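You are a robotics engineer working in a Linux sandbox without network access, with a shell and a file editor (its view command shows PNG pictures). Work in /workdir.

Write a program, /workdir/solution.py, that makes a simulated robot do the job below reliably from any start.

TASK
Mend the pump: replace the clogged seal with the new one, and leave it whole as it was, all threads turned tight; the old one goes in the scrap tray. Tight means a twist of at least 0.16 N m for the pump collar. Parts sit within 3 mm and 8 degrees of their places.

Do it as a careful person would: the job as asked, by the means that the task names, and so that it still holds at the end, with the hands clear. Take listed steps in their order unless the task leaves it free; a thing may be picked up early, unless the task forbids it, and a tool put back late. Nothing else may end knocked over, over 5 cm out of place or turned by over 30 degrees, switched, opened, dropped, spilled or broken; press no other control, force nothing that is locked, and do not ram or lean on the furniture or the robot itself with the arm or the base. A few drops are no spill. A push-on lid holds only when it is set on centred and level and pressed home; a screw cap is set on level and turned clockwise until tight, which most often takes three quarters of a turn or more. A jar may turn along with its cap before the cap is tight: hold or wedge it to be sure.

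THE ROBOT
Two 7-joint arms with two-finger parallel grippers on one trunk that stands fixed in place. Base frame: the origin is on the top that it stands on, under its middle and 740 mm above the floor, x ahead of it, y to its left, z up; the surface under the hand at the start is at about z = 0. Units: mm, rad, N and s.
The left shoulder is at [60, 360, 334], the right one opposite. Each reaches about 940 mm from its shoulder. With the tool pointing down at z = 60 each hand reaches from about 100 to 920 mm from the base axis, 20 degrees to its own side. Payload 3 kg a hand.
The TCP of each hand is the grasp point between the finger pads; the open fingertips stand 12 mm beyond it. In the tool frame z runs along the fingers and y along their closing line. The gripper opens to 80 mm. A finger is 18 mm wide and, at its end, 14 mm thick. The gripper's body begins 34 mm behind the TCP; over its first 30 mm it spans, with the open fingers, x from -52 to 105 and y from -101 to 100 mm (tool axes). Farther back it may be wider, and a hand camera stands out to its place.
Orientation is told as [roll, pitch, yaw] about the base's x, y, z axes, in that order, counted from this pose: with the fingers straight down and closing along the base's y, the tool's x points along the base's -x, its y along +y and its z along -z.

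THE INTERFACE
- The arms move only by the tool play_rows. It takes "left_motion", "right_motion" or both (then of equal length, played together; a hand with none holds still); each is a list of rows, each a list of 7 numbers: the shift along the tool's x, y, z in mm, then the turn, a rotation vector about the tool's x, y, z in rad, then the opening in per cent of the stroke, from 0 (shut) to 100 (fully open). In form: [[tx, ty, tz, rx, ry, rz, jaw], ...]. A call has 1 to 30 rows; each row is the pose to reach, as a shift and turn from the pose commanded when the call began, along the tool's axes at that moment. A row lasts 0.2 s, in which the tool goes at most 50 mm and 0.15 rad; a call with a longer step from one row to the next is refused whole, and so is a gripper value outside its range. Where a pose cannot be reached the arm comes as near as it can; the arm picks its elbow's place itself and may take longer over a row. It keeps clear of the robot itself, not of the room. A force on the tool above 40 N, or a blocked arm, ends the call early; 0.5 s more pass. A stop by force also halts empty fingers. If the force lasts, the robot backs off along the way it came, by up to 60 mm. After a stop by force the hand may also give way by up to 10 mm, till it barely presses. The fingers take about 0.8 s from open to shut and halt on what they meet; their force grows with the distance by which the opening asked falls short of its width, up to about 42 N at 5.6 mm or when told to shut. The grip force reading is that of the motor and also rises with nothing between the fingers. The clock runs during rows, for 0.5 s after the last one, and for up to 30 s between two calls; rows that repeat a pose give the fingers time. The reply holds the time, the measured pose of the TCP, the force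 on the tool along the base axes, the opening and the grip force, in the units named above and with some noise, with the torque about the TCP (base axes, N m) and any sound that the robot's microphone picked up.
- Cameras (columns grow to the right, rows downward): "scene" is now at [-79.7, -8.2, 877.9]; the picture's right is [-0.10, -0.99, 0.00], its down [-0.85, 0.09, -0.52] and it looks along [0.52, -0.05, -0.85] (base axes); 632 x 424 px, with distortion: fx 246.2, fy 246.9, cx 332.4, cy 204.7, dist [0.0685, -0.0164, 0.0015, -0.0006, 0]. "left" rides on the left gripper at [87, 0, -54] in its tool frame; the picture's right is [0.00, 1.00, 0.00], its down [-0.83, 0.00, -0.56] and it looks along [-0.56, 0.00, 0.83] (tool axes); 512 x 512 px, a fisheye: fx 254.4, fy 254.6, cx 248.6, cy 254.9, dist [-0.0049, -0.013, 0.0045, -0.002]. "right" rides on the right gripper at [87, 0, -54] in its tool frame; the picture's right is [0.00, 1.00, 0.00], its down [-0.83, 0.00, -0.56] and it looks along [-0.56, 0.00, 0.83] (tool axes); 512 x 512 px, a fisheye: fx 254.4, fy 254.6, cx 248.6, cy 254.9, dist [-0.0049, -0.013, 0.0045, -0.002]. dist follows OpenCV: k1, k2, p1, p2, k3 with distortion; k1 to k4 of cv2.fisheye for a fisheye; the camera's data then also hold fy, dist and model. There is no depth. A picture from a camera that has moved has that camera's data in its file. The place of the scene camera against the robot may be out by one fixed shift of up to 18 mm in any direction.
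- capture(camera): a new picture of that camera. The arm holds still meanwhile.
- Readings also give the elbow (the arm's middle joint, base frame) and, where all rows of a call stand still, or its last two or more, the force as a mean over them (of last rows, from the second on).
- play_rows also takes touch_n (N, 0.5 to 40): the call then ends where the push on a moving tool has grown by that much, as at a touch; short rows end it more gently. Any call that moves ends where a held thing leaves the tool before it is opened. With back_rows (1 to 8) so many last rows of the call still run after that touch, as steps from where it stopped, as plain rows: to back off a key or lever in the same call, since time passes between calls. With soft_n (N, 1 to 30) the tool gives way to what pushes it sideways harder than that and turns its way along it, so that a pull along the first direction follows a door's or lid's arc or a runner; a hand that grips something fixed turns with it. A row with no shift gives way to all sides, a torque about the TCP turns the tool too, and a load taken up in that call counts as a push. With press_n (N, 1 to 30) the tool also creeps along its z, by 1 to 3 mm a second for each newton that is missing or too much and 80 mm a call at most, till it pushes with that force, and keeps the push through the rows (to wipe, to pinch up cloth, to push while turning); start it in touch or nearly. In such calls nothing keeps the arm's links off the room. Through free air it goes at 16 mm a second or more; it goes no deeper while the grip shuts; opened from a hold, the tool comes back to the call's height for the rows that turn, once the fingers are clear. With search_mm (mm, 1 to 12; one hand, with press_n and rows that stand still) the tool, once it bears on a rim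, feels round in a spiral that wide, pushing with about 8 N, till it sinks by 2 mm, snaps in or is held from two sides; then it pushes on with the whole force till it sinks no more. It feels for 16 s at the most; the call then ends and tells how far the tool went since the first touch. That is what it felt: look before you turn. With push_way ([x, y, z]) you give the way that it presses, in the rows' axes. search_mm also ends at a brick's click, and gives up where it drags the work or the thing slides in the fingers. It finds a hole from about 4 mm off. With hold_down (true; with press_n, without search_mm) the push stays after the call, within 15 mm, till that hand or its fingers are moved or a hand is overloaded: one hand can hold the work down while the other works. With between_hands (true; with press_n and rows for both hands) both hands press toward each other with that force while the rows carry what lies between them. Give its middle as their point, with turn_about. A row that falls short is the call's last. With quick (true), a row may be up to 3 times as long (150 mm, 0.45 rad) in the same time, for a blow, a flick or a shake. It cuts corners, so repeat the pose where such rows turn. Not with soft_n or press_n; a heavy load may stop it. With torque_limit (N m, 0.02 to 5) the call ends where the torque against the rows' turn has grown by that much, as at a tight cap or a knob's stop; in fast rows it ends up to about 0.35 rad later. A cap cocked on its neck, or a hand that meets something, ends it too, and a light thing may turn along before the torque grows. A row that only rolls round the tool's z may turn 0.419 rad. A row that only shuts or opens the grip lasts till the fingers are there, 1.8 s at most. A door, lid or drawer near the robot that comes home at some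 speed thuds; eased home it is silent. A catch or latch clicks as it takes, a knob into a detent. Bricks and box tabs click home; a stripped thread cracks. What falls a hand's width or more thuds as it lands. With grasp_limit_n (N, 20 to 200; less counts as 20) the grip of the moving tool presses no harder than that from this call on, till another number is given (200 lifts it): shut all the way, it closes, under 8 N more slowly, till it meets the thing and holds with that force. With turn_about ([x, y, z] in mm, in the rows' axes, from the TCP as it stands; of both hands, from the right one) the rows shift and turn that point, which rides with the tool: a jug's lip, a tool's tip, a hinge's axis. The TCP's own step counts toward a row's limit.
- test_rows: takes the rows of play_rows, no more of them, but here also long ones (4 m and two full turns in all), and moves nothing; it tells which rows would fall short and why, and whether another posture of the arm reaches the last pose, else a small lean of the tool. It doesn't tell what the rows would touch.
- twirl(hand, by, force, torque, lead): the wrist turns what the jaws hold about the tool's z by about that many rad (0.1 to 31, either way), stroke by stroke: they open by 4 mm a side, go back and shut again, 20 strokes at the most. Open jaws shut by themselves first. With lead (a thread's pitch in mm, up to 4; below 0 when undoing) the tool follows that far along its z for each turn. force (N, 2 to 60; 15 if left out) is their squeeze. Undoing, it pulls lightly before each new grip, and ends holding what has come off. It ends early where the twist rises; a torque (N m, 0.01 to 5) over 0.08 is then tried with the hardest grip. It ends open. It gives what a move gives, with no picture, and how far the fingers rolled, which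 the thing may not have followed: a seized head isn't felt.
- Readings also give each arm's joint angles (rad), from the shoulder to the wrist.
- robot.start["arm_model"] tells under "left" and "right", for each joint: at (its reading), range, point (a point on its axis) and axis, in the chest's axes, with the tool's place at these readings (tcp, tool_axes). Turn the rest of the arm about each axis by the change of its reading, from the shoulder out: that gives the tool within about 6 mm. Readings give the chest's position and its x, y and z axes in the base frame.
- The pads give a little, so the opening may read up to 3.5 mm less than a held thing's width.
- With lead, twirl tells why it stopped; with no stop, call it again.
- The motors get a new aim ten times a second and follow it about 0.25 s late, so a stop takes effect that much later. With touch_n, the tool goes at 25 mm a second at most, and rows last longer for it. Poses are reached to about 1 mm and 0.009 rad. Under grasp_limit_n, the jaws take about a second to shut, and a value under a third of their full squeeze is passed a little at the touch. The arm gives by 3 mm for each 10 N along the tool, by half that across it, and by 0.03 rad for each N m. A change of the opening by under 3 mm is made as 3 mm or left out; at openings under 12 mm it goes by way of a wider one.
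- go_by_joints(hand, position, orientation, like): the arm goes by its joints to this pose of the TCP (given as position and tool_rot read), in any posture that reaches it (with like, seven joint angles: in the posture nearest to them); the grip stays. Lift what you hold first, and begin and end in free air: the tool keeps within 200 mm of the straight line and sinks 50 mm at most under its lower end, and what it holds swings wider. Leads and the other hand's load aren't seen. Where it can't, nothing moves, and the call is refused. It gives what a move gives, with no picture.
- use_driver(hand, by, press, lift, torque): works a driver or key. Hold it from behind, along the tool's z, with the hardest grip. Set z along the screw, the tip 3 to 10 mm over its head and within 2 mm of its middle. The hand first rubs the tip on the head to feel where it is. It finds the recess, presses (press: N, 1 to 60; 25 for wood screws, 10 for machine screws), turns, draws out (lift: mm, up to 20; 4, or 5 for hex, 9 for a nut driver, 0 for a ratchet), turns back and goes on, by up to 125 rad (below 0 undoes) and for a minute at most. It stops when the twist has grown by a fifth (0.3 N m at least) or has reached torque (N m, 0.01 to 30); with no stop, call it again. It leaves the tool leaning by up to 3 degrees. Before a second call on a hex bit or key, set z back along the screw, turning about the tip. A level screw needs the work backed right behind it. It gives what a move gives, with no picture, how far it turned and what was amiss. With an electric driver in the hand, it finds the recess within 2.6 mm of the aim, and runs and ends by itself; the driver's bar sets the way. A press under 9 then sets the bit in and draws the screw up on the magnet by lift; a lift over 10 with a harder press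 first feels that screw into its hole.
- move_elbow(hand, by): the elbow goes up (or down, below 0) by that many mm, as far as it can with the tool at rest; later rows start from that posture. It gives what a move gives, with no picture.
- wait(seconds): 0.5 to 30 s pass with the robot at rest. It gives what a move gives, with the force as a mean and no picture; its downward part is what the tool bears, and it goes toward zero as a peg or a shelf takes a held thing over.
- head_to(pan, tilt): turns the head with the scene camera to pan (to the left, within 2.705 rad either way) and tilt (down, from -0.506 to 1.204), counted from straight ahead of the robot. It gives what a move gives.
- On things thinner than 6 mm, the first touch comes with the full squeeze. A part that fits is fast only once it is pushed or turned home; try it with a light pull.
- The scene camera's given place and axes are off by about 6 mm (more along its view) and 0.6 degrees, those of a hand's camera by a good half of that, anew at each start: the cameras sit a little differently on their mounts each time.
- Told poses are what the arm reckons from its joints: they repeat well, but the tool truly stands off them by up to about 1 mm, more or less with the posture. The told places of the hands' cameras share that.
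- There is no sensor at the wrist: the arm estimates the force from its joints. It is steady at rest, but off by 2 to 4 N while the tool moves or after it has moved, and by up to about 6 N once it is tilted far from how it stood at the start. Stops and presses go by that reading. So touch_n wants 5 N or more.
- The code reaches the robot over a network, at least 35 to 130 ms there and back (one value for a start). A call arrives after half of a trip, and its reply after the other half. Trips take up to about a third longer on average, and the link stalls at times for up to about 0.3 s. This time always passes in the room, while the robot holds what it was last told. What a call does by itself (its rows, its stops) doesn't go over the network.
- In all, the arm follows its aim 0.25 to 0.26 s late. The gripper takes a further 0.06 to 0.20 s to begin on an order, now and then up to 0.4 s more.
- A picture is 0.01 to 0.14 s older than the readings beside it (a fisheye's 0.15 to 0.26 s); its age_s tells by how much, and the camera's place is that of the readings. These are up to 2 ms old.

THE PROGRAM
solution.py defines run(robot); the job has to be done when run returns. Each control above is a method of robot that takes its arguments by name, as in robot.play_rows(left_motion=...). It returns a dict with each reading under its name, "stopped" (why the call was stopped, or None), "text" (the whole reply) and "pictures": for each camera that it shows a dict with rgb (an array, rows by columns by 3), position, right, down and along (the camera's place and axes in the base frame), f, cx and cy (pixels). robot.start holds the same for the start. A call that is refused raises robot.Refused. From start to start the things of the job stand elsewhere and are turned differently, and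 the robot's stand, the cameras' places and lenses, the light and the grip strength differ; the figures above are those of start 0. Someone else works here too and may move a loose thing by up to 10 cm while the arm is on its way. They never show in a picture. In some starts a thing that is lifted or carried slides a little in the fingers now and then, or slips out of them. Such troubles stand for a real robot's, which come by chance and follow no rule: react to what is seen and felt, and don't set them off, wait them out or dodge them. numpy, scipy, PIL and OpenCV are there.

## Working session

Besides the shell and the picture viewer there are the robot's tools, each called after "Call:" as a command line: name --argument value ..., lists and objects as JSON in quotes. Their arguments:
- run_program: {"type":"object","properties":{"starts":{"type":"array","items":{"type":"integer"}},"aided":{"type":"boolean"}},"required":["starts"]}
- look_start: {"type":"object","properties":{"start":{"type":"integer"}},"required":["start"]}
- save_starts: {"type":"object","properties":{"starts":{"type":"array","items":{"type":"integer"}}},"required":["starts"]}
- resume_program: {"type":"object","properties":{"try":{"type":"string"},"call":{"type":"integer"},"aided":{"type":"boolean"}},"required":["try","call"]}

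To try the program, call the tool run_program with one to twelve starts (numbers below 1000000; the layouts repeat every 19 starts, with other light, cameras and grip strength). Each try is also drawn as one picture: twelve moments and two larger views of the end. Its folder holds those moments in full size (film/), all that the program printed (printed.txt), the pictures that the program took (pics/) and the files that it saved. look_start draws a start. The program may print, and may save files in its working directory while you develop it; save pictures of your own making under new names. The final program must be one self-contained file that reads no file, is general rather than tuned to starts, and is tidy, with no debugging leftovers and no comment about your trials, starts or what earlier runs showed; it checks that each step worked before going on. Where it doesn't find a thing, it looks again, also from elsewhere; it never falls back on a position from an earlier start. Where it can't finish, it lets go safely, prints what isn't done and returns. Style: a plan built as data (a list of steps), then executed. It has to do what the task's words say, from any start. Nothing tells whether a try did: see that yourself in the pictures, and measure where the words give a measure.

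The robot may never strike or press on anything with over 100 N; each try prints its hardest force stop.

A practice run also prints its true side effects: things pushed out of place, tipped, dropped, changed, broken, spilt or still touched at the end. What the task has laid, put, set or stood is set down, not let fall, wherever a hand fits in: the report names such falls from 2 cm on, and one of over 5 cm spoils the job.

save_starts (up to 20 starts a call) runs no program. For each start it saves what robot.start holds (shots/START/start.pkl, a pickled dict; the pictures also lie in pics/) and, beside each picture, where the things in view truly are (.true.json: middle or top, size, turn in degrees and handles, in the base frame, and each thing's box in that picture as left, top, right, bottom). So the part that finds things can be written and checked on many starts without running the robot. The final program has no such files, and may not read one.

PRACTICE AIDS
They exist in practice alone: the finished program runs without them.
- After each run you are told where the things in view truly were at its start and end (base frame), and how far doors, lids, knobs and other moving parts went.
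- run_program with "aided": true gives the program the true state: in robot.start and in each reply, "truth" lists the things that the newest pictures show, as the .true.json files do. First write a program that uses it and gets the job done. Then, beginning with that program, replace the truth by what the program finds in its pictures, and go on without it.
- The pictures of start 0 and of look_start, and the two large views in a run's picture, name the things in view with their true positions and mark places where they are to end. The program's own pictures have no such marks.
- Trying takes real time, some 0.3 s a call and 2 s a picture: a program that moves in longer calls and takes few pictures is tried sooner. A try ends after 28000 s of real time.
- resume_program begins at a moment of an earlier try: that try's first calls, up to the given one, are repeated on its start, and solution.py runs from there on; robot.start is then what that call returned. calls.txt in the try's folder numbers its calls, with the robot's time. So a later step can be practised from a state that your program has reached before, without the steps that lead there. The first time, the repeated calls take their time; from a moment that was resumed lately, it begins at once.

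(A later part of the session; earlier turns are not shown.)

```bash
cd /workdir && sed -n 250,305p src/d_plan.py; cat tmp/k9.py; cat tmp/k7.py; cat dev/ev3.py; cat dev/sum.sh
```

```text
            found = self.boldly(lambda: self.first(name, self.rakes, (*PITCHES, STEEPEST), postures))
        return found

    def transfer(self, name, goal, postures):
        """The best grasp from which a part can be brought to its goal, or None."""
        part, thing = PARTS[name], self.room.things[name]
        if thing.fallen and goal == "pump":
            return self.first(name, self.tips, (PITCHES.min(), STEEPEST), postures) or self.first(name, self.tips, PITCHES[:-1], postures)
        leans = [(pitch, 0.0) for pitch in PITCHES]
        if goal == "table" and not thing.fallen:
            leans += [(pitch, roll * DEG) for roll in (10, -10, 16, -16) for pitch in PITCHES[:4]]
        best, least = None, np.inf
        for pitch, roll in leans[:1] if name == "collar" and goal == "pump" else leans:
            for hand in HANDS if least > tilt_cost(pitch, roll) + 20 else ():
                for grasp in self.ranked(self.grasps(hand, name, pitch, roll), postures)[:4 if part.spout or thing.fallen else 1]:
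                    cost = self.effort(name, grasp, goal, postures, least)
                    if cost < least:
                        best, least = grasp, cost
        return best

    def first(self, name, kind, pitches, postures):
        """The first grasp of a kind from which a part can be set down elsewhere on the table, or None."""
        grasps = self.ranked([grasp for pitch in pitches for hand in HANDS for grasp in kind(hand, name, pitch)], postures)
        return next((grasp for grasp in grasps[:6] if self.effort(name, grasp, "table", postures) < np.inf), None)

    @staticmethod
    def ranked(grasps, postures):
        """The grasps, cheapest first, with the cost of getting to them."""
        for grasp in grasps:
            grasp.cost += 0.3 * motion(grasp.path[-1], postures[grasp.hand])
        return sorted(grasps, key=lambda grasp: grasp.cost)

    def effort(self, name, grasp, goal, postures, limit=np.inf):
        """The cost of bringing a part to its goal with a grasp; infinite if that cannot be done within the limit."""
        hand, thing = grasp.hand, self.room.things[name]
        end = self.set_down(Hold.of(name, thing, hand, grasp.point, grasp.axes), goal, grasp.path[-1], limit - grasp.cost)
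        opening = 80 if grasp.wide else PARTS[name].opening(thing.fallen)
        way = end and self.route(hand, postures[hand], grasp.path[-1], gripper_balls(opening))
        return grasp.cost + end.cost if way else np.inf

    def strokes(self, hand):
        """The station on the collar from which the hand can turn it farthest, or None."""
        arm, part = self.arms[hand], PARTS["collar"]
        point = self.room.things["jug"].place + (part.seat + part.grip) * UP
        balls, rise, step = gripper_balls(part.opening()), CLEAR - part.seat, 0.25
        found = self.stations(hand, point, facing(YAWS), 0, balls, PUMP, [(rise, 0)], tries=250)
        if not found:
            return None
        sound = True
        for end in (0, -1):
            path, fine = arm.follow(np.array([station.path[end] for station in found]), np.zeros(3), 16 * step, 16)
            roomy = self.slack(hand, path.reshape(-1, 7), balls, PUMP).min(1).reshape(len(path), -1) > 0
            sound = sound & fine & roomy & (arm.spare(path) > 0.03)
        sweeps = (np.cumprod(sound, 1).sum(1) - 1) * step
        costs = [station.cost + 60 / max(sweep, 0.01) for station, sweep in zip(found, sweeps)]
        best = np.argmin(costs)
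import sys
exec(open('/workdir/dev/ev3.py').read())
S=pickle.load(open('shots/0/start.pkl','rb')); rng=np.random.default_rng(0)
for run,name in (('039_start384','new seal'),('039_start386','new seal'),('039_start383','old seal')):
    room=room_of(json.load(open('runs/%s/looks.json'%run))[-2]); room.caution=0; th=room.things[name]; P=Planner(S,room); print(run,th)
    names=list(room.things)+['robot','table']
    n=60000
    yaw,pitch=rng.uniform(0,360,n)*DEG,rng.uniform(-55,35,n)*DEG; ahead,aside,z=rng.uniform(-10,10,n),rng.uniform(-24,24,n),rng.uniform(16,22,n)
    pts=th.place+(about_z(yaw)@np.column_stack([ahead,aside,z])[...,None])[...,0]; ax=facing(yaw,pitch); b=gripper_balls(80)
    s=np.concatenate([room.slack(posed(b,pts[i:i+5000],ax[i:i+5000]),(name,'table'),6) for i in range(0,n,5000)]); m=s.min(1)
    seen=[]
    for i in np.argsort(-m)[:3000]:
        key=(round(yaw[i]/DEG/25),round(pitch[i]/DEG/25))
        if key in seen or m[i]<-6: continue
        seen.append(key); up=room.slack(posed(b,pts[i:i+1]+45*UP,ax[i:i+1]),(name,'table'),6).min(); back=room.slack(posed(b,pts[i:i+1]-45*ax[i,:,2],ax[i:i+1]),(name,'table'),6).min()
        arm=[]
        for h in HANDS:
            q,ok=P.arms[h].postures(np.repeat(pts[i:i+1],60,0),np.repeat(ax[i:i+1],60,0),rng); arm.append(P.slack(h,q[ok],b,(name,'table')).min(1).max() if ok.any() else np.nan)
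        print('  yaw %.0f pitch %.0f ahead %.0f aside %.0f z %.0f: %.1f (%s) up %.1f back %.1f arms'%(yaw[i]/DEG,pitch[i]/DEG,ahead[i],aside[i],z[i],m[i],names[s[i].argmin()],up,back),np.round(arm,1))
# fallen parts that have rolled against something
import sys
exec(open('/workdir/dev/ev3.py').read())
S=pickle.load(open('shots/0/start.pkl','rb')); rng=np.random.default_rng(int(sys.argv[1]))
runs=sorted(glob.glob('runs/037*'))+sorted(glob.glob('runs/038*'))
old=Planner.boldly
def boldly(self,plan):
    def p():
        r=plan(); self.used=self.room.caution; return r
    return old(self,p)
Planner.boldly=boldly
def cases():
    for run,name,p,lie in (('035_start344','spring',(214,129),UPRIGHT),('035_start345','old seal',(224,59),UPRIGHT),('035_start346','spring',(105,274),ON_SIDE),('035_start348','collar',(67,22),ON_SIDE),
        ('035_start351','spring',(262,206),ON_SIDE),('035_start354','spring',(93,278),ON_SIDE),('035_start355','spring',(241,229),ON_SIDE),('038_start370','spring',(380,-80),ON_SIDE))*(sys.argv[1]=='1'):
        room=room_of(json.load(open('runs/%s/looks.json'%run))[-2]); room.things[name]=Thing(room.floor(np.r_[p,0.]),0.1 if run[-3:] in('370',) else 1.5,lie); yield run,room,name
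    for k in range(int(sys.argv[2])):
        d=runs[rng.integers(len(runs))]; L=json.load(open(d+'/looks.json')); name=rng.choice(['spring','spring','spring','new seal'])
        ls=[l for l in L if name in l['things'] and l['things'][name][2]<2 and 'plunger' in l['things'] and not l['hold']]; l=ls[rng.integers(len(ls))]
        room=room_of(l); part=PARTS[name]; r=room.without(name)
        def free(p): return min(r.distances(t,p+part.radius*UP)-7*(t=='leaflet')*(r.distances(t,p)<12.1 and False) for t in [*r.things,'robot'])>part.radius and r.distances('leaflet',p)>13
        while True:
            s=rng.random()**2; p=(s*room.things[name].place+(1-s)*room.things['jug'].place+np.r_[rng.normal(0,50,2),0])*[1,1,0]
            if free(p): break
        a=rng.uniform(0,6.28); step=np.array([math.cos(a),math.sin(a),0])
        for _ in range(int(rng.exponential(90))):
            if not free(p+step) or p[0]<-40: break
            p=p+step
        room.things[name]=Thing(p,a+1.57+rng.normal(0,.4),part.lies[rng.integers(len(part.lies))]); yield d,room,name
for d,room,name in cases():
    P=Planner(S,room); t0=time.time(); th=room.things[name]; r=room.without(name)
    near=min([*r.things,'robot'],key=lambda t:r.distances(t,th.place+10*UP))
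    g=P.grasp(name,'pump',{h:REST for h in HANDS})
    print(d[-3:],name,th.lie,th.place.round(),'near',near,'%.0f'%r.distances(near,th.place+10*UP),'NONE' if not g else '%s %s off %s caution %.2f'%(g.hand,(Rotation.from_matrix(g.axes*[1,-1,-1]).as_euler('yxz')[[2,0,1]]/DEG).round(),((g.point-th.place)@about_z(heading(g.axes))).round(),P.used),'%.0fs'%(time.time()-t0),flush=True)
exec(open('/workdir/dev/core.py').read()); exec(open('/workdir/src/f2_eyes.py').read())
np.set_printoptions(suppress=True,linewidth=200,precision=2)
import time
class FakeBody:
    def __init__(s,l): s.l=l
    def picture(s,c): return load(s.l['file'])
    def pose(s,h): return pose_of(s.l['now'],h)
    def width(s,h): return s.l['now'][h+'_gripper_width']
def setup(l):
    room=room_of(l); e=Eyes(FakeBody(l),room)
    e.mounts={k:[np.array(x) for x in m] for k,m in l['mounts'].items()}
    from types import SimpleNamespace as NS; h=l["hold"] and NS(name=l["hold"][0],hand=l["hold"][1],place=np.array(l["hold"][2]),axes=np.array(l["hold"][3]))
    return e,e.close_view(l['cam'],h)
def room_of(l):
    T={n:Thing(np.array(v[:3]),v[3],tuple(v[4]) if v[4:5] and isinstance(v[4],list) else UPRIGHT) for n,v in l['things'].items()}
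    if 'panel' in T: T['corner']=Thing(T.pop('panel').place+[0,790,0])
    return Room(T)
#!/bin/bash
for d in /workdir/runs/$1*; do echo "== $(basename $d) $(tail -1 $d/log.txt | cut -c1-60)"; grep -v "The pump is mended" $d/printed.txt | cut -c1-170; grep -E "REFUSED|pressed False|Traceback|fell short|out of reach" $d/log.txt | cut -c1-170 | head -8; done
```

```bash
cd /workdir && cat src/f2_eyes.py; cat src/z_dev.py src/z_drop2.py
```

```text
# ------------------------------------------------------------------ finding the things

HEAD_TURNS = ((0.0, 1.15), (0.35, 1.0), (-0.35, 1.0))
TABLE_MIDDLE, TABLE_REACH = (250, 0, 0), (320, 440)
STRAY = 125.0            # how far round its last place a thing is sought
SURE_AFAR = {"jug": 0.3, "tray": 0.55, "new seal": 0.55, "leaflet": 0.2}
SURE_NEAR = {"jug": 0.28, "tray": 0.4, "head": 0.42, "spring": 0.41, "collar": 0.47, "old seal": 0.45, "new seal": 0.45}


class Eyes:
    """Finds the things: roughly with the scene camera, and exactly with the cameras on the hands."""

    def __init__(self, body, room):
        self.body, self.room = body, room
        self.mounts = {}                  # place and axes of each hand's camera, in the tool's axes
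        self.afar = {}                    # the things as the scene camera last saw them
        self.scene_shift = np.zeros(3)    # what its places are out by
        self.first = None                 # its picture before anything was touched
        self.mirages = []                 # places where a part was seen, but the fingers found none

    def calibrate(self, hand):
        """Find how a hand's camera sits, by the finger pads that it sees."""
        for opening in (80, 65, 50):
            self.body.jaws(hand, opening)
            view, (point, axes) = View(self.body.picture(hand)), self.body.pose(hand)
            view.position, view.axes = (view.position - point) @ axes, view.axes @ axes
            lines = pad_outline(self.body.width(hand))
            view.position = view.position - view.slide(lines, (12, 8, 15))
            for _ in range(2):
                shift, turn = view.settle(lines, view.position, (3, 2, 4, 0.006, 0.006, 0.006))
                view.position, view.axes = view.position - shift @ turn, view.axes @ turn
            if view.match(lines) > 0.65:
                self.mounts[hand] = view.position, view.axes
                return
        raise Trouble(f"the {hand} camera does not show the fingers")

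    def overview(self):
        """A picture of the scene without the arms."""
        view = View(self.body.picture("scene"))
        for hand, arm in self.body.planner.arms.items():
            view.hide_balls(arm.balls(self.body.joints(hand)[None], self.body.balls(hand))[0] + [0, 0, 0, 10])
        return view

    def close_view(self, hand, hold):
        """A picture from a hand, without the gripper and what it holds."""
        view, (point, axes) = View(self.body.picture(hand)), self.body.pose(hand)
        place, turn = self.mounts[hand]
        view.position, view.axes = point + axes @ place, turn @ axes.T
        view.hide_balls(posed(gripper_balls(self.body.width(hand)), point[None], axes[None])[0])
        if hold and hold.hand == hand:
            part = PARTS[hold.name]
            hull = np.vstack([ring(part.radius + 1, height, 16) for height in (-3, part.height)])
            view.hide(point + (hold.place + hull @ hold.axes.T) @ axes.T)
        return view

    def survey(self):
        """Seek the things all over the table, turning the head for those that do not show."""
        for pan, tilt in HEAD_TURNS:
            self.body.call("head_to", pan=pan, tilt=tilt)
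            view = self.first = self.overview()
            for name in SURE_AFAR.keys() - self.afar.keys():
                thing, score = spot(view, name, TABLE_MIDDLE, TABLE_REACH)
                if score > SURE_AFAR[name]:
                    self.afar[name] = thing
            if len(self.afar) == len(SURE_AFAR):
                break
        missing = SURE_AFAR.keys() - self.afar.keys() - {"leaflet"}
        if missing:
            raise Trouble(f"there is no {' and no '.join(sorted(missing))} to be seen")
        self.first.hide(self.afar["new seal"].place + np.vstack([ring(20, height, 12) for height in (0, 16)]))
        self.correct(np.zeros(3))

    def correct(self, shift):
        """Enter what the scene camera saw in the room, put right by the shift."""
        self.scene_shift = shift
        self.room.things.update({name: Thing(thing.place + shift, thing.yaw) for name, thing in self.afar.items()})

    def glance(self):
        """See from afar whether loose things were moved; enter and name those that were."""
        view, moved = self.overview(), []
        for name in sorted(self.afar.keys() - {"jug"}):
            known = self.afar[name]
            found, score = spot(view, name, known.place, STRAY)
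            if score > max(shows(view, name, known) + 0.3, SURE_AFAR[name]):
                self.afar[name], place = found, found.place + self.scene_shift
                if math.dist(place, self.room.things[name].place) > 10:
                    self.room.things[name] = Thing(place, found.yaw)
                    moved.append(name)
        return moved

    def changes(self, lost):
        """Places where a lost part may be: they look otherwise than at first, and no other thing is known to be there."""
        view, things = self.overview(), self.room.without(lost).things
        view.position = view.position + self.scene_shift
        view.hide(things["jug"].place + np.vstack([rim(60, 60, 0), rim(57, 57, 72), ring(20, CLEAR, 12)]))
        for name in PARTS.keys() & things.keys():
            part, axes = PARTS[name], things[name].axes
            view.hide_balls(part.balls(part.foot(things[name].place, axes), axes) + [0, 0, 0, 4])
        change = np.linalg.norm(blurred(view.rgb - self.first.rgb, 0.8), axis=-1)
        change = np.maximum(change / np.median(change) - 2, 0) * view.shown * self.first.shown
        grid = combinations(about(TABLE_MIDDLE[0], TABLE_REACH[0], 5), about(0, TABLE_REACH[1] + 80, 5), [12]).T
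        marks = np.maximum(sample(blurred(change, 2) - blurred(change, 5), view.project(grid[None]))[0], 0)
        marks *= np.exp(-np.linalg.norm(grid - self.room.things[lost].place, axis=1) / 400)
        places = []
        while marks.max() > 0.15 and len(places) < 3:
            near = np.linalg.norm(grid - grid[marks.argmax()], axis=1) < 50
            places.append(self.room.floor(np.average(grid[near], 0, marks[near])))
            marks[near] = 0
        return places

    def pump(self, view, reach):
        """Where the pump's axis is, or None if too little of it shows."""
        heights = {name: thing.place[2] for name, thing in self.room.things.items() if thing.site == "pump"}
        axis = self.room.things["jug"].place
        axis = axis + view.slide(pump_outline(view, axis, heights), (reach, reach, 0))
        for _ in range(2):
            axis = axis + view.settle(pump_outline(view, axis, heights), axis, (2, 2, 0, 0, 0, 0))[0]
        return axis if view.match(pump_outline(view, axis, heights)) > SURE_NEAR["jug"] else None

    def tray(self, view):
        found, score = spot(view, "tray", self.room.things["tray"].place, STRAY)
        return found if score > SURE_NEAR["tray"] else None

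    def part(self, view, name, lost):
        """Seek a part where it is thought to be, and then round about; None if it does not show.

        One that was lost may rest in any way. Less is asked of a likeness that is found where it is expected.
        """
        known, sure = self.room.things[name], SURE_NEAR[name] - 0.1 * lost
        lies, reach = ((UPRIGHT, *PARTS[name].lies), 30) if lost else ([known.lie], 12)
        found, score = self.candidate(view, name, known, reach, lies)
        score += 0.15 * (not lost and math.dist(found.place, known.place) < 4)
        if score < sure + 0.15 and (lost or not known.fallen):
            tiles = itertools.product(about(0, STRAY - 25, 50), about(0, STRAY - 25, 50), [0])
            stray = max((self.candidate(view, name, Thing(self.room.floor(known.place + tile), known.yaw), 25, [UPRIGHT])
                         for tile in tiles), key=itemgetter(1))
            found, score = max((found, score), self.candidate(view, name, stray[0], 20, lies) if lost else stray, key=itemgetter(1))
        return replace(found, place=self.room.floor(found.place)) if score > sure else None

    def candidate(self, view, name, near, reach, lies):
        """What looks most like a part within reach of a place, and its score: 0 where it cannot be that part."""
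        found, score = sight_spring(view, near, reach) if name == "spring" else recognise(view, name, near, reach, lies)
        axis = found.place + np.outer((5, 13), UP)
        taken = (robot_distance(axis).min() < -20
                 or any(self.room.distances(thing, axis).min() < 4 for thing in self.room.things.keys() - {name, "tray"}))
        mirage = any(math.dist(found.place, place) < 8 for place in self.mirages)
        blue = shows(view, "new seal", found)
        miscoloured = name == "new seal" and blue < 0.05 or name == "old seal" and blue > -0.3
        return found, score * (not (taken or mirage or miscoloured))




# ---- development log
import json,builtins,time,traceback
NAMES={'head':'pump head','spring':'pump spring','collar':'pump collar','old seal':'clogged seal','new seal':'new seal','tray':'scrap tray','jug':'green paint jug','leaflet':'pump leaflet'}
np.set_printoptions(suppress=True,precision=1,linewidth=200)
G={'log':[]}
def print(*a):
    s=' '.join(map(str,a)); t=G['job'].body.now['time_s'] if 'job' in G else 0
    with open('log.txt','a') as f: builtins.print('%4.0f'%t,s,file=f)
    if not s.startswith(' ') and not s.endswith(': done'): builtins.print('%4.0f'%t,s[:200])
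def wrapm(cls,name):
    def deco(f):
        old=getattr(cls,name); setattr(cls,name,lambda self,*a,**k:f(old,self,*a,**k))
    return deco
@wrapm(Job,'__init__')
def _(old,self,robot): old(self,robot); G['job']=self
@wrapm(Body,'call')
def _(old,self,control,**a):
    try: r=old(self,control,**a)
    except self.robot.Refused as e: print('   REFUSED',control,a.get('hand'),np.round(a.get('position',0)),e); raise
    for l in r['text'].split('\n'):
        if not l.startswith(('left_','right_','chest','head pan','time_s','left joints','right joints')) and 'as much as was asked' not in l and 'stops so far' not in l and control!='capture': print('   |',control,l[:200])
    if control=='capture':
        j=G['job']; h=j.hold
        G['log'].append(dict(cam=a['camera'],what=['any'],things={n:[*t.place,t.yaw,list(t.lie)] for n,t in j.things.items()},hold=h and [h.name,h.hand,h.place.tolist(),h.axes.tolist(),h.rest.tolist(),bool(h.fallen)],lost=sorted(j.lost),mounts={k:[x.tolist() for x in m] for k,m in j.eyes.mounts.items()},truth=r.get('truth') or [],now={k:v for k,v in self.now.items() if k.startswith(('left_','right_','time'))}))
        json.dump(G['log'],open('looks.json','w'))
    return r
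def truth(name):
    T={t['name']:t for t in G['log'][-1]['truth']}; t=T.get(NAMES[name]) or (name=='jug' and (T.get('pump barrel') or T.get('pump plunger') or T.get('pump collar')))
    if not t: return None
    c=t.get('centre') or t['top']; p=np.array([*c[:2],t.get('foot_top_z',[0])[0]*(name!='jug')]); yaw=(t['yaw']-90)*DEG
    if name=='head' and t.get('tilt') in (0,None): p[:2]-=17.5*np.array([math.cos(yaw),math.sin(yaw)])
    return Thing(p,yaw),t.get('tilt')
def err(name,thing):
    t=truth(name)
    return '' if not t else 'err %s%s%s'%(thing.place-t[0].place,' yaw %.1f'%(wrap(thing.yaw-t[0].yaw)/DEG) if name=='head' else '',' TILT %s'%t[1] if t[1] else '')+(' LIE %s yaw %.0f'%(thing.lie,thing.yaw/DEG) if thing.fallen else '')
@wrapm(Job,'see')
def _(old,self,hand,name):
    G['sc']=[]; before=replace(self.things[name]); r=old(self,hand,name); n='jug' if before.site=='pump' else name
    print('   see #%d'%len(G['log']),hand,name,r,self.things[n].place,'shift',self.things[name].place-before.place,err(n,self.things[n]),'yaw %.1f'%(self.things['head'].yaw/DEG) if 'head' in self.things and (name=='head' or n=='jug') else '',np.round(G['sc'][:1]+sorted(G['sc'][1:])[::-1][:3],2).tolist(),
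          'held '+err(self.hold.name,self.held_thing()) if self.hold else '')
    return r
@wrapm(Eyes,'candidate')
def _(old,self,*a): r=old(self,*a); G['sc'].append(float(r[1])); return r
@wrapm(Eyes,'pump')
def _(old,self,view,reach):
    r=old(self,view,reach); H={n:t.place[2] for n,t in self.room.things.items() if t.site=='pump'}
    G['sc'].append(float(view.match(pump_outline(view,self.room.things['jug'].place if r is None else r,H)))); return r
_spot=spot
def spot(view,name,middle,reach):
    r=_spot(view,name,middle,reach)
    if view.picture['model']!='fisheye': G.setdefault('gl',[]).append('%s %.2f'%(name,r[1]))
    elif name=='tray': G['sc'].append(float(r[1]))
    return r
@wrapm(Eyes,'glance')
def _(old,self):
    G['gl']=[]; r=old(self); print('   glance',*G['gl'],*[('MOVED',n,self.room.things[n].place,err(n,self.room.things[n])) for n in r]); return r
@wrapm(Eyes,'changes')
def _(old,self,n):
    r=old(self,n); t=truth(n); print('   changes',*[p for p in r],'true',t and t[0].place,t and t[1]); return r
@wrapm(Eyes,'correct')
def _(old,self,shift): old(self,shift); print('   afar',G.get('gl'),shift,{n:t.place for n,t in self.afar.items()})
def angles(axes): return (Rotation.from_matrix(axes*[1,-1,-1]).as_euler('yxz')[[2,0,1]]/DEG).round()
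@wrapm(Body,'approach')
def _(old,self,station,*a):
    if G.get('st') is not station: print('  station',station.hand,station.point,angles(station.axes))
    G['st']=station; return old(self,station,*a)
@wrapm(Body,'lower')
def _(old,self,hand,height,**k):
    r=old(self,hand,height,**k); print('   lower',hand,'to %.1f: %+.1f'%(height,r-height),self.now[hand+'_wrist_force']); return r
@wrapm(Body,'spin')
def _(old,self,hand,angle,*a,**k):
    r=old(self,hand,angle,*a,**k)
    if self.opening[hand]==0: print('   spin %.2f of %.2f'%(r[0],angle),r[1],self.pose(hand)[0],self.now[hand+'_wrist_torque'],self.now[hand+'_wrist_force'],'z %.1f'%G['job'].things['collar'].place[2])
    return r
@wrapm(Job,'close_on')
def _(old,self,hand,name):
    old(self,hand,name)
    if name!='collar' or self.things[name].site!='pump': print('   width %.1f'%self.body.width(hand))
@wrapm(Job,'press_home')
def _(old,self,hand): r=old(self,hand); print('   pressed',r,self.held_thing().place); return r
@wrapm(Job,'tug')
def _(old,self,*a): r=old(self,*a); print('   tug',a,r,self.held_thing().place); return r

RNG=np.random.default_rng(int(time.time()*1000)%100000)
def toss(job,name):
    b=job.body
    if name in G.setdefault('tossed',set()): return
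    if not job.hold: job.pick(name,"table")
    h=job.hold.hand
    if job.held_thing().place[2]<CLEAR-2: job.lift_out()
    G['tossed'].add(name)
    way=unit(np.r_[RNG.normal(size=2),0])
    b.slide(h,RNG.uniform(15,60)*way)
    b.opening[h]=80
    hold=job.hold; thing=job.held_thing(); job.hold=None; b.load[h]=np.empty((0,4))
    axes=b.pose(h)[1]
    rows=[[*(k*3*way@axes),0,0,0,0 if k<2 else 100] for k in range(1,6)]
    b.call('play_rows',**{h+'_motion':rows}); b.call('wait',seconds=2)
    job.things[name]=Thing(job.room.floor(thing.place),thing.yaw); job.lost.add(name); print('TOSSED',name,job.things[name].place)
P=PLAN; PLAN=[]; WHICH=RNG.choice(["head","spring","spring","collar","old seal"])
for st in P:
    if st[1] is Job.bring and st[2]==WHICH and st[3]!="pump": PLAN.append(("toss "+st[2],toss,st[2]))
    PLAN.append(st)
```

```bash
cd /workdir && cat src/z_t2.py; ls runs | tail -3; cut -c1-260 runs/040*/log.txt | tail -40; grep -h -i -E "fell short|out of reach|robot's body" runs/03[5-9]*/log.txt | cut -c1-220 | sort | uniq | head -20
```

```text
def run(robot):
    job=Job(robot); job.survey(); b=job.body; P=job.planner; rng=np.random.default_rng(0); h='right'
    b.jaws(h,80); out=[]
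    st=P.stations(h,np.array([200.,-120,220]),facing(YAWS[24:30],-30*DEG),0,gripper_balls(80),(),[])[0]; b.approach(st)
    p0,a0=b.pose(h)
    for k in range(260):
        bearing=rng.uniform(-110,30)*DEG; pitch=rng.choice([-51,-42,-30,30])*DEG
        yaw=bearing+math.pi*(pitch<0)+rng.uniform(-35,35)*DEG; ax=facing(yaw,pitch); out_=np.array([math.cos(bearing),math.sin(bearing),0])
        side=rng.uniform(-22,22)*np.cross(UP,out_)
        pts=[out_*r+side+20*UP for r in (170,50)]
        rows=[[*((p-p0)@a0),*Rotation.from_matrix(a0.T@ax).as_rotvec(),100] for p in pts]
        try: t=robot.test_rows(right_motion=rows)['text']
        except robot.Refused as e: t='REFUSED '+str(e)
        out.append(dict(pts=[p.tolist() for p in pts],ax=ax.tolist(),t=t))
        if k<6: builtins.print(t[:600])
    json.dump(out,open('probe.json','w'))
039_start388
039_start389
040_start386
  14    afar ['new seal 0.93', 'jug 0.87', 'tray 0.87', 'leaflet 0.52'] [0. 0. 0.] {'new seal': array([138.5,  -9.9,   0. ]), 'jug': array([118.3, 198. ,   0. ]), 'tray': array([ 147.4, -118.1,    0. ]), 'leaflet': array([314.3, 178.4,   0. ])}
  14   station right [ 200. -120.  220.] [145. -30.   0.]
 168    | play_rows right hand out of reach, approached as far as the arm can: row 5 (row 5: the arm would meet the other arm; short by 3.0 mm and 0.0 rad)
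```

```bash
cd /workdir && cat src/f1_view.py
```

```text
# ------------------------------------------------------------------ pictures

class View:
    """A picture with its camera."""

    def __init__(self, picture):
        self.picture, self.position = picture, np.array(picture["position"], float)
        self.axes = np.array([picture[key] for key in ("right", "down", "along")], float)
        self.rgb, self.tints = np.asarray(picture["rgb"], np.float32), {}
        rows, columns = np.indices(self.rgb.shape[:2])
        off = np.hypot(columns - picture["cx"], rows - picture["cy"]) / picture["f"]
        self.shown = np.float32(off < (1.05 if picture["model"] == "fisheye" else np.inf))

    def project(self, points):
        lens, k = self.picture, self.picture["dist"]
        x, y, z = np.moveaxis(((points - self.position) @ self.axes.T).astype(np.float32), -1, 0)
        if lens["model"] == "fisheye":
            off = np.hypot(x, y) + 1e-6
            angle = np.arctan2(off, z)
            square = np.minimum(angle * angle, 2)
            scale = angle / off * (1 + square * (k[0] + square * (k[1] + square * (k[2] + square * k[3]))))
            x, y = x * scale, y * scale
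        else:
            x, y = x / np.maximum(z, 1), y / np.maximum(z, 1)
            square = np.minimum(x * x + y * y, 3)
            scale = 1 + square * (k[0] + square * (k[1] + square * k[4])) + 2 * (k[2] * y + k[3] * x)
            x, y = x * scale + k[3] * square, y * scale + k[2] * square
        return np.stack([lens["f"] * x + lens["cx"], lens["fy"] * y + lens["cy"]], -1)

    def hide(self, points):
        """Disregard the part of the picture that the points span."""
        cv2.fillConvexPoly(self.shown, cv2.convexHull(np.clip(self.project(points), -2000, 2000).astype(np.int32)), 0)

    def hide_balls(self, balls):
        balls = balls[(balls[:, :3] - self.position) @ self.axes[2] > balls[:, 3]]
        rays = unit(balls[:, :3] - self.position)
        across = unit(np.cross(rays, self.axes[0]))
        for ball, axes in zip(balls, np.stack([across, np.cross(rays, across), rays], 1)):
            self.hide(ball[:3] + ring(1.1 * ball[3], 0, 12) @ axes)

    def tint(self, colour):
        """For each pixel, how surely it has that colour, or a fine grey grain, from 0 to 1."""
        if colour not in self.tints:
            self.tints[colour] = self.grain() if colour == "grain" else self.hue(*HUES[colour])
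        return self.tints[colour]

    def grain(self):
        grey = self.rgb.mean(-1)
        grain = blurred(np.abs(cv2.Laplacian(blurred(grey, 0.9), -1)), 1.2)
        noise = np.median(grain[self.shown > 0])
        colour = np.minimum(2 * blurred(self.tint("red") + self.tint("blue"), 2), 1)
        return blurred(np.clip((grain - 1.3 * noise) / (noise + 0.004 * grey), 0, 1) * (1 - colour), 3)

    def hue(self, channel, low, high):
        rgb = blurred(self.rgb, 0.6)
        lit = rgb[rgb.sum(-1) > 120][::5]
        rgb = rgb / np.median(lit / lit.mean(1, keepdims=True), axis=0)
        excess = (rgb[..., channel] - np.delete(rgb, channel, -1).max(-1)) / (rgb.sum(-1) + 30)
        return np.clip((excess - low) / (high - low), 0, 1)

    @cached_property
    def edges(self):
        """For each pixel, how clear an edge it is on, as a vector at twice the angle of the edge's normal."""
        square = slopes(blurred(self.rgb, 0.9)) ** 2
        power = np.abs(square).sum(-1) + 1e-3
        nearby, noise = blurred(power, 3), np.percentile(power[self.shown > 0], 30)
        clarity = np.maximum(power - 0.7 * nearby, 0) / (0.4 * power + 0.7 * nearby + 3 * noise + 1)
        edges = self.shown * clarity * square.sum(-1) / power
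        return np.dstack([edges.real, edges.imag]).astype(np.float32)

    @cached_property
    def stripes(self):
        """For each pixel, how clearly fine stripes run there, as a vector like those of the edges."""
        grey = blurred(self.rgb.mean(-1), 0.7)
        square = slopes(grey - blurred(grey, 2.5)) ** 2
        sums = blurred(np.dstack([square.real, square.imag, np.abs(square)]), 1.8)
        noise = np.median(np.abs(square)[self.shown > 0])
        return (sums[..., :2] / (sums[..., 2:] + 4 * noise + 1) * self.shown[..., None]).astype(np.float32)

    def normals(self, lines):
        """The pixels of lines (points, each followed by its direction) and the normals there."""
        pixels = self.project(lines[..., :3])
        return pixels, unit(self.project(lines[..., :3] + lines[..., 3:]) - pixels + 1e-6)[..., ::-1] * [1, -1]

    def match(self, lines):
        """How well the lines lie on edges, as far as they show: about 1 at best."""
        pixels, normals = self.normals(lines[None])
        return along(self.edges, pixels, normals).sum() / max(sample(self.shown, pixels).sum(), len(lines) / 2, 1)

    def slide(self, lines, reach):
        """The shift, within the reach along each axis, that brings the lines on the clearest edges."""
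        shifts, normals = combinations(*(about(0, far, 1.2) for far in reach)).T, self.normals(lines)[1]
        return shifts[np.argmax(along(self.edges, self.project(lines[:, :3] + shifts[:, None]), normals).sum(1))]

    def settle(self, lines, pivot, spread):
        """The small shift and turn about the pivot that fit the lines to the edges; spread tells how far they may go."""
        numbers, nudges = np.zeros(6), np.vstack([np.zeros(6), 0.1 * np.eye(6)])
        for reach in (2, 2, 1.5, 1.5, 1.2, 1.2, 1.2, 1.2):
            moves, offsets = (numbers + nudges) * spread, reach * np.linspace(-2, 2, 17)
            pixels, normals = self.normals(carried(lines - np.r_[pivot, 0, 0, 0], pivot + moves[:, :3], turned(moves[:, 3:])))
            across = along(self.edges, pixels[0][:, None] + offsets[:, None] * normals[0][:, None], normals[0][:, None])
            votes = np.maximum(across, 0) ** 3 * np.exp(-0.5 * (offsets / reach) ** 2)
            misses, weights = votes @ offsets / (votes.sum(1) + 1e-9), np.minimum(votes.max(1), 1)
            rates = ((pixels[1:] - pixels[0]) * normals[0]).sum(-1) / 0.1
            numbers += np.linalg.solve(rates * weights @ rates.T + np.eye(6), rates * weights @ misses - numbers)
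        move = numbers * spread
        return move[:3], turned(move[3:])


HUES = {"red": (0, 0.1, 0.3), "green": (1, 0.015, 0.06), "blue": (2, 0.04, 0.14)}


def blurred(layer, width):
    return cv2.GaussianBlur(layer, (0, 0), width)


def slopes(layer):
    return cv2.Sobel(layer, -1, 1, 0, ksize=1) + 1j * cv2.Sobel(layer, -1, 0, 1, ksize=1)


def sample(layer, pixels):
    return cv2.remap(layer, np.float32(pixels), None, cv2.INTER_LINEAR)


def along(layer, pixels, normals):
    """How clearly the edges or stripes of a layer run along lines with these normals: from -1 to 1."""
    vectors, (x, y) = sample(layer, pixels), np.moveaxis(normals, -1, 0)
    return vectors[..., 0] * (x * x - y * y) + vectors[..., 1] * 2 * x * y


def climb(score, start, spread, rounds=9, size=120):
    """The numbers near start that score best, found by a cloud of trials that draws together; and their score."""
    random, middle, cover = np.random.default_rng(0), np.array(start, float), np.diag(np.square(spread))
    for _ in range(rounds):
        trials = random.multivariate_normal(middle, cover, size)
        best = trials[np.argsort(-score(trials))[:size // 8]]
        middle, cover = best.mean(0), (best - middle).T @ (best - middle) / len(best)
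    return middle, score(middle[None])[0]


def seek(score, values, peaks=3):
    """Try every combination of the values, then climb from the best few; return the best numbers and their score."""
    trials = combinations(*values).T
    steps = np.array([value[1] - value[0] if len(value) > 1 else 1e-6 for value in values])
    scores = np.concatenate([score(chunk) for chunk in np.array_split(trials, 1 + len(trials) // 2000)])
    found = []
    for _ in range(peaks):
        best = trials[np.argmax(scores)]
        found.append(climb(score, best, steps / 2))
        scores[(np.abs(trials - best) < 2.5 * steps).all(1)] = -np.inf
    return max(found, key=lambda peak: peak[1])


def about(middle, reach, step):
    count = round(reach / step)
    return middle + step * np.arange(-count, count + 1)


# ------------------------------------------------------------------ things as patterns of colour

@dataclass
class Pattern:
    """Points of a thing that have a colour, and points round about that do not."""
    colour: str
    inside: np.ndarray
    outside: np.ndarray
    step: float          # how finely it has to be sought
    turn: float          # how far round it has to be sought

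    def scorer(self, view, height):
        """Scores poses (x, y, yaw) at a height: 1 where it is seen whole, 0 where it is hidden and -1 where it is missing."""
        tint = view.tint(self.colour)
        layers = [(points, (layer * view.shown).astype(np.float32)) for points, layer in ((self.inside, 2 * tint - 1), (self.outside, -1.5 * tint))]

        def score(poses):
            turn, place = about_z(poses[:, 2]).swapaxes(1, 2), poses[:, None] * [1, 1, 0] + height * UP
            return sum(sample(layer, view.project(points @ turn + place)).mean(1) for points, layer in layers)
        return score


def ring(radius, height, count):
    angles = np.arange(count) * math.tau / count
    return np.column_stack([radius * np.cos(angles), radius * np.sin(angles), np.full(count, height)])


def rim(half_x, half_y, height, count=32):
    """Points round a level rectangle."""
    points = ring(1, 0, count)
    return points / np.abs(points).max(1, keepdims=True) * [half_x, half_y, 0] + height * UP


def leaflet_pattern():
    """The green jugs that are printed on the leaflet."""
    prints = [(155, 226, 33, 24), (-99, 54, 34, 34), (104, 43, 26, 18), (49, 216, 19, 13), (-52, 212, 15, 11),
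              (-154, 215, 19, 13), (152, 126, 18, 13), (50, 124, 16, 11), (-52, 123, 14, 10)]
    inside = np.vstack([rim(0.6 * wide, 0.6 * high, 0, 8) + [y, up, 0] for y, up, wide, high in prints])
    outside = np.vstack([rim(wide + 15, high + 15, 0, 12) + [y, up, 0] for y, up, wide, high in prints])
    face = np.array([[0, 1, 0], [math.sin(LEAFLET_LEAN), 0, math.cos(LEAFLET_LEAN)], [0, 0, 0]])
    foot = np.array([-LEAFLET_DEPTH / 2, 0, 0])
    return Pattern("green", foot + inside @ face, foot + outside @ face, 14, 48 * DEG)


PATTERNS = {
    "leaflet": leaflet_pattern(),
    "jug": Pattern("green", rim(48, 48, 68), np.vstack([rim(62, 62, 68), rim(76, 76, 68)]), 10, 40 * DEG),
    "tray": Pattern("red", np.vstack([rim(50, 40, 22), rim(25, 20, 22, 8)]), rim(61, 51, 22), 12, 90 * DEG),
    "new seal": Pattern("blue", ring(10, 12, 12), ring(20, 12, 12), 5, 0),
    "spring": Pattern("grain", np.vstack([ring(5, 2, 6), ring(9.5, 7, 12), ring(9.5, 13, 12), ring(5, 18, 6)]), ring(26, 10, 24), 3, 0),
    "standing spring": Pattern("grain", np.vstack([ring(8.5, up, 12) for up in (2, 9, 16, 23)]), ring(24, 11, 24), 3, 0),
}


def spot(view, name, middle, reach):
    """Seek a thing round a place by its pattern; return it with its score."""
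    pattern = PATTERNS[name]
    xs, ys = (about(at, far, pattern.step) for at, far in zip(middle[:2], np.broadcast_to(reach, 2)))
    (x, y, yaw), score = seek(pattern.scorer(view, middle[2]), (xs, ys, about(0, pattern.turn, 8 * DEG)))
    return Thing(np.array([x, y, middle[2]], float), yaw), score


def shows(view, name, thing):
    """The score of a thing's pattern just where the thing is thought to be."""
    return PATTERNS[name].scorer(view, thing.place[2])(np.array([[*thing.place[:2], thing.yaw]]))[0]


# ------------------------------------------------------------------ things as outlines

def stroke(start, end, pitch=3.0):
    """A straight edge as lines: points along it, each followed by its direction."""
    way = np.subtract(end, start)
    count = math.ceil(np.linalg.norm(way) / pitch)
    return np.hstack([start + np.outer((np.arange(count) + 0.5) / count, way), np.tile(unit(way), (count, 1))])


def carried(lines, place, axes):
    """Lines given in a thing's own axes, for one pose of it or for several."""
    axes = axes.swapaxes(-1, -2)
    return np.concatenate([lines[:, :3] @ axes + place[..., None, :], lines[:, 3:] @ axes], -1)


def outline(rings, eye, others=()):
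    """The edges of upright cylinders that show from the eye, past one another and past the others."""
    lines, away, bearing = [], math.hypot(*eye[:2]), math.atan2(eye[1], eye[0])
    for radius, low, high in rings:
        around = ring(1, 0, int(3 * radius) + 6)
        lines += [np.hstack([radius * around + height * UP, np.cross(UP, around)]) for height in {low, high}]
        for side in (-1, 1) if high > low and away > radius else ():
            foot = about_z(bearing + side * math.acos(radius / away)) @ [radius, 0, 0]
            lines.append(stroke(foot + low * UP, foot + high * UP))
    lines = np.vstack(lines)
    for radius, low, high in (*rings, *others):
        points, way = lines[:, :3], eye - lines[:, :3]
        enter, leave = np.sort((np.array([[low + 0.1], [high - 0.1]]) - points[:, 2]) / way[:, 2], 0).clip(0, 1)
        nearest = np.clip(-(points * way)[:, :2].sum(1) / (way[:, :2] ** 2).sum(1), enter, leave)
        inside = np.linalg.norm((points + nearest[:, None] * way)[:, :2], axis=1) < radius - 0.1
        lines = lines[~(inside & (leave > enter) & (high > low))]
    return lines


def spout_outline(part, eye):
    """The edges of the head's spout that show from the eye."""
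    across, up = math.copysign(4.9, eye[1]), 15.1 + math.copysign(3.6, eye[2] - 15)
    faces = [[(across, 11.5), (across, 18.7)]] if abs(eye[1]) > 25 else []
    if abs(eye[2] - 15) > 20 or not faces:
        faces.append([(-4.9, up), (4.9, up)])
    return np.vstack([stroke((part.radius + 4, *edge), (part.spout - 2, *edge), 2) for edge in set(sum(faces, []))]
                     + [stroke((part.spout, *a), (part.spout, *b), 2) for a, b in faces])


def part_outline(view, part, thing, body=True, spout=True):
    axes = thing.axes
    foot = part.foot(thing.place, axes)
    eye = (view.position - foot) @ axes
    lines = ([outline(part.rings, eye)] if body else []) + ([spout_outline(part, eye)] if spout and part.spout else [])
    return carried(np.vstack(lines), foot, axes)


def pad_outline(opening):
    """The edges of the finger pads as a hand's camera sees them, in the tool's axes."""
    corners = np.array([(8.6, 0.3, 9.1), (8.6, 9.7, 9.3), (8.6, 9.9, -5.2),
                        (-9.4, 8.9, -5.8), (-9.4, 0.6, -5.7), (-9.4, 0.5, -1.2)])
    lines = np.vstack([stroke(a, b, 1.3) for a, b in zip(corners, corners[1:])]) + [0, opening / 2, 0, 0, 0, 0]
    return np.vstack([lines, lines * [1, -1, 1, 1, -1, 1]])


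def sight(view, name, thing, reach):
    """Seek a part by its outline, turned any way only if the reach is long."""
    part, sweep = PARTS[name], math.pi if reach > 15 else 0.25

    def slid(yaw):
        lines = part_outline(view, part, replace(thing, yaw=yaw), spout=thing.on_side)
        shift = view.slide(lines, (reach, reach, 0))
        return view.match(lines + np.r_[shift, 0, 0, 0]), Thing(thing.place + shift, yaw, thing.lie)

    found = max(map(slid, about(thing.yaw, sweep * thing.on_side, (8 if part.spout else 12) * DEG)), key=itemgetter(0))[1]
    if part.spout:
        found = max((replace(found, yaw=yaw) for yaw in about(found.yaw, 0.08 if thing.on_side else sweep, 1.5 * DEG)),
                    key=lambda trial: view.match(part_outline(view, part, trial, body=False)))
    spread = (2, 2, 0, 0, 0, 0.05 * bool(part.spout or thing.on_side))
    shift, turn = view.settle(part_outline(view, part, found), found.place, spread)
    return Thing(found.place + shift, found.yaw + heading(turn), found.lie)


def recognise(view, name, thing, reach, lies):
    """Seek a part in each of the lies; return the one that accounts for the most edges, with its score."""
    sights = [sight(view, name, replace(thing, lie=lie), reach) for lie in lies]
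    outlines = [part_outline(view, PARTS[name], found) for found in sights]
    best = np.argmax([view.match(lines) * len(lines) ** 0.75 for lines in outlines])
    return sights[best], view.match(outlines[best])


def coiling(view, spring):
    """How well the stripes in the picture run along the coils of the spring."""
    part, axes = PARTS["spring"], spring.axes
    foot = part.foot(spring.place, axes)
    coils = [(part.radius - 0.7, height, height) for height in np.arange(1, part.height, 2)]
    lines = outline(coils, (view.position - foot) @ axes, [(part.radius - 0.9, 0, part.height)])
    return along(view.stripes, *view.normals(carried(lines, foot, axes)[None])).mean()


def sight_spring(view, thing, reach):
    """Seek the spring by its grain, and tell by its coils how it stands or lies; return it with its score."""
    found, score = spot(view, "spring", thing.place, reach)
    if score < 0.4:
        return found, 0.0
    standing = spot(view, "standing spring", found.place, 9)[0]
    lying = max((Thing(found.place, yaw, ON_SIDE) for yaw in about(thing.yaw, math.pi / 2, 5 * DEG)), key=partial(coiling, view))
    found = standing if coiling(view, standing) > 0.78 * coiling(view, lying) else lying
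    return found, (score + coiling(view, found)) / 2


def pump_outline(view, axis, heights):
    """The edges of the barrel and of the parts that are in the pump, with their undersides at the given heights."""
    solid, spring = list(BARREL), []
    for name, height in heights.items():
        (spring if name == "spring" else solid).extend(np.add(PARTS[name].rings, (0, height, height)).tolist())
    return carried(outline(solid, view.position - axis, spring), axis, np.eye(3))
```

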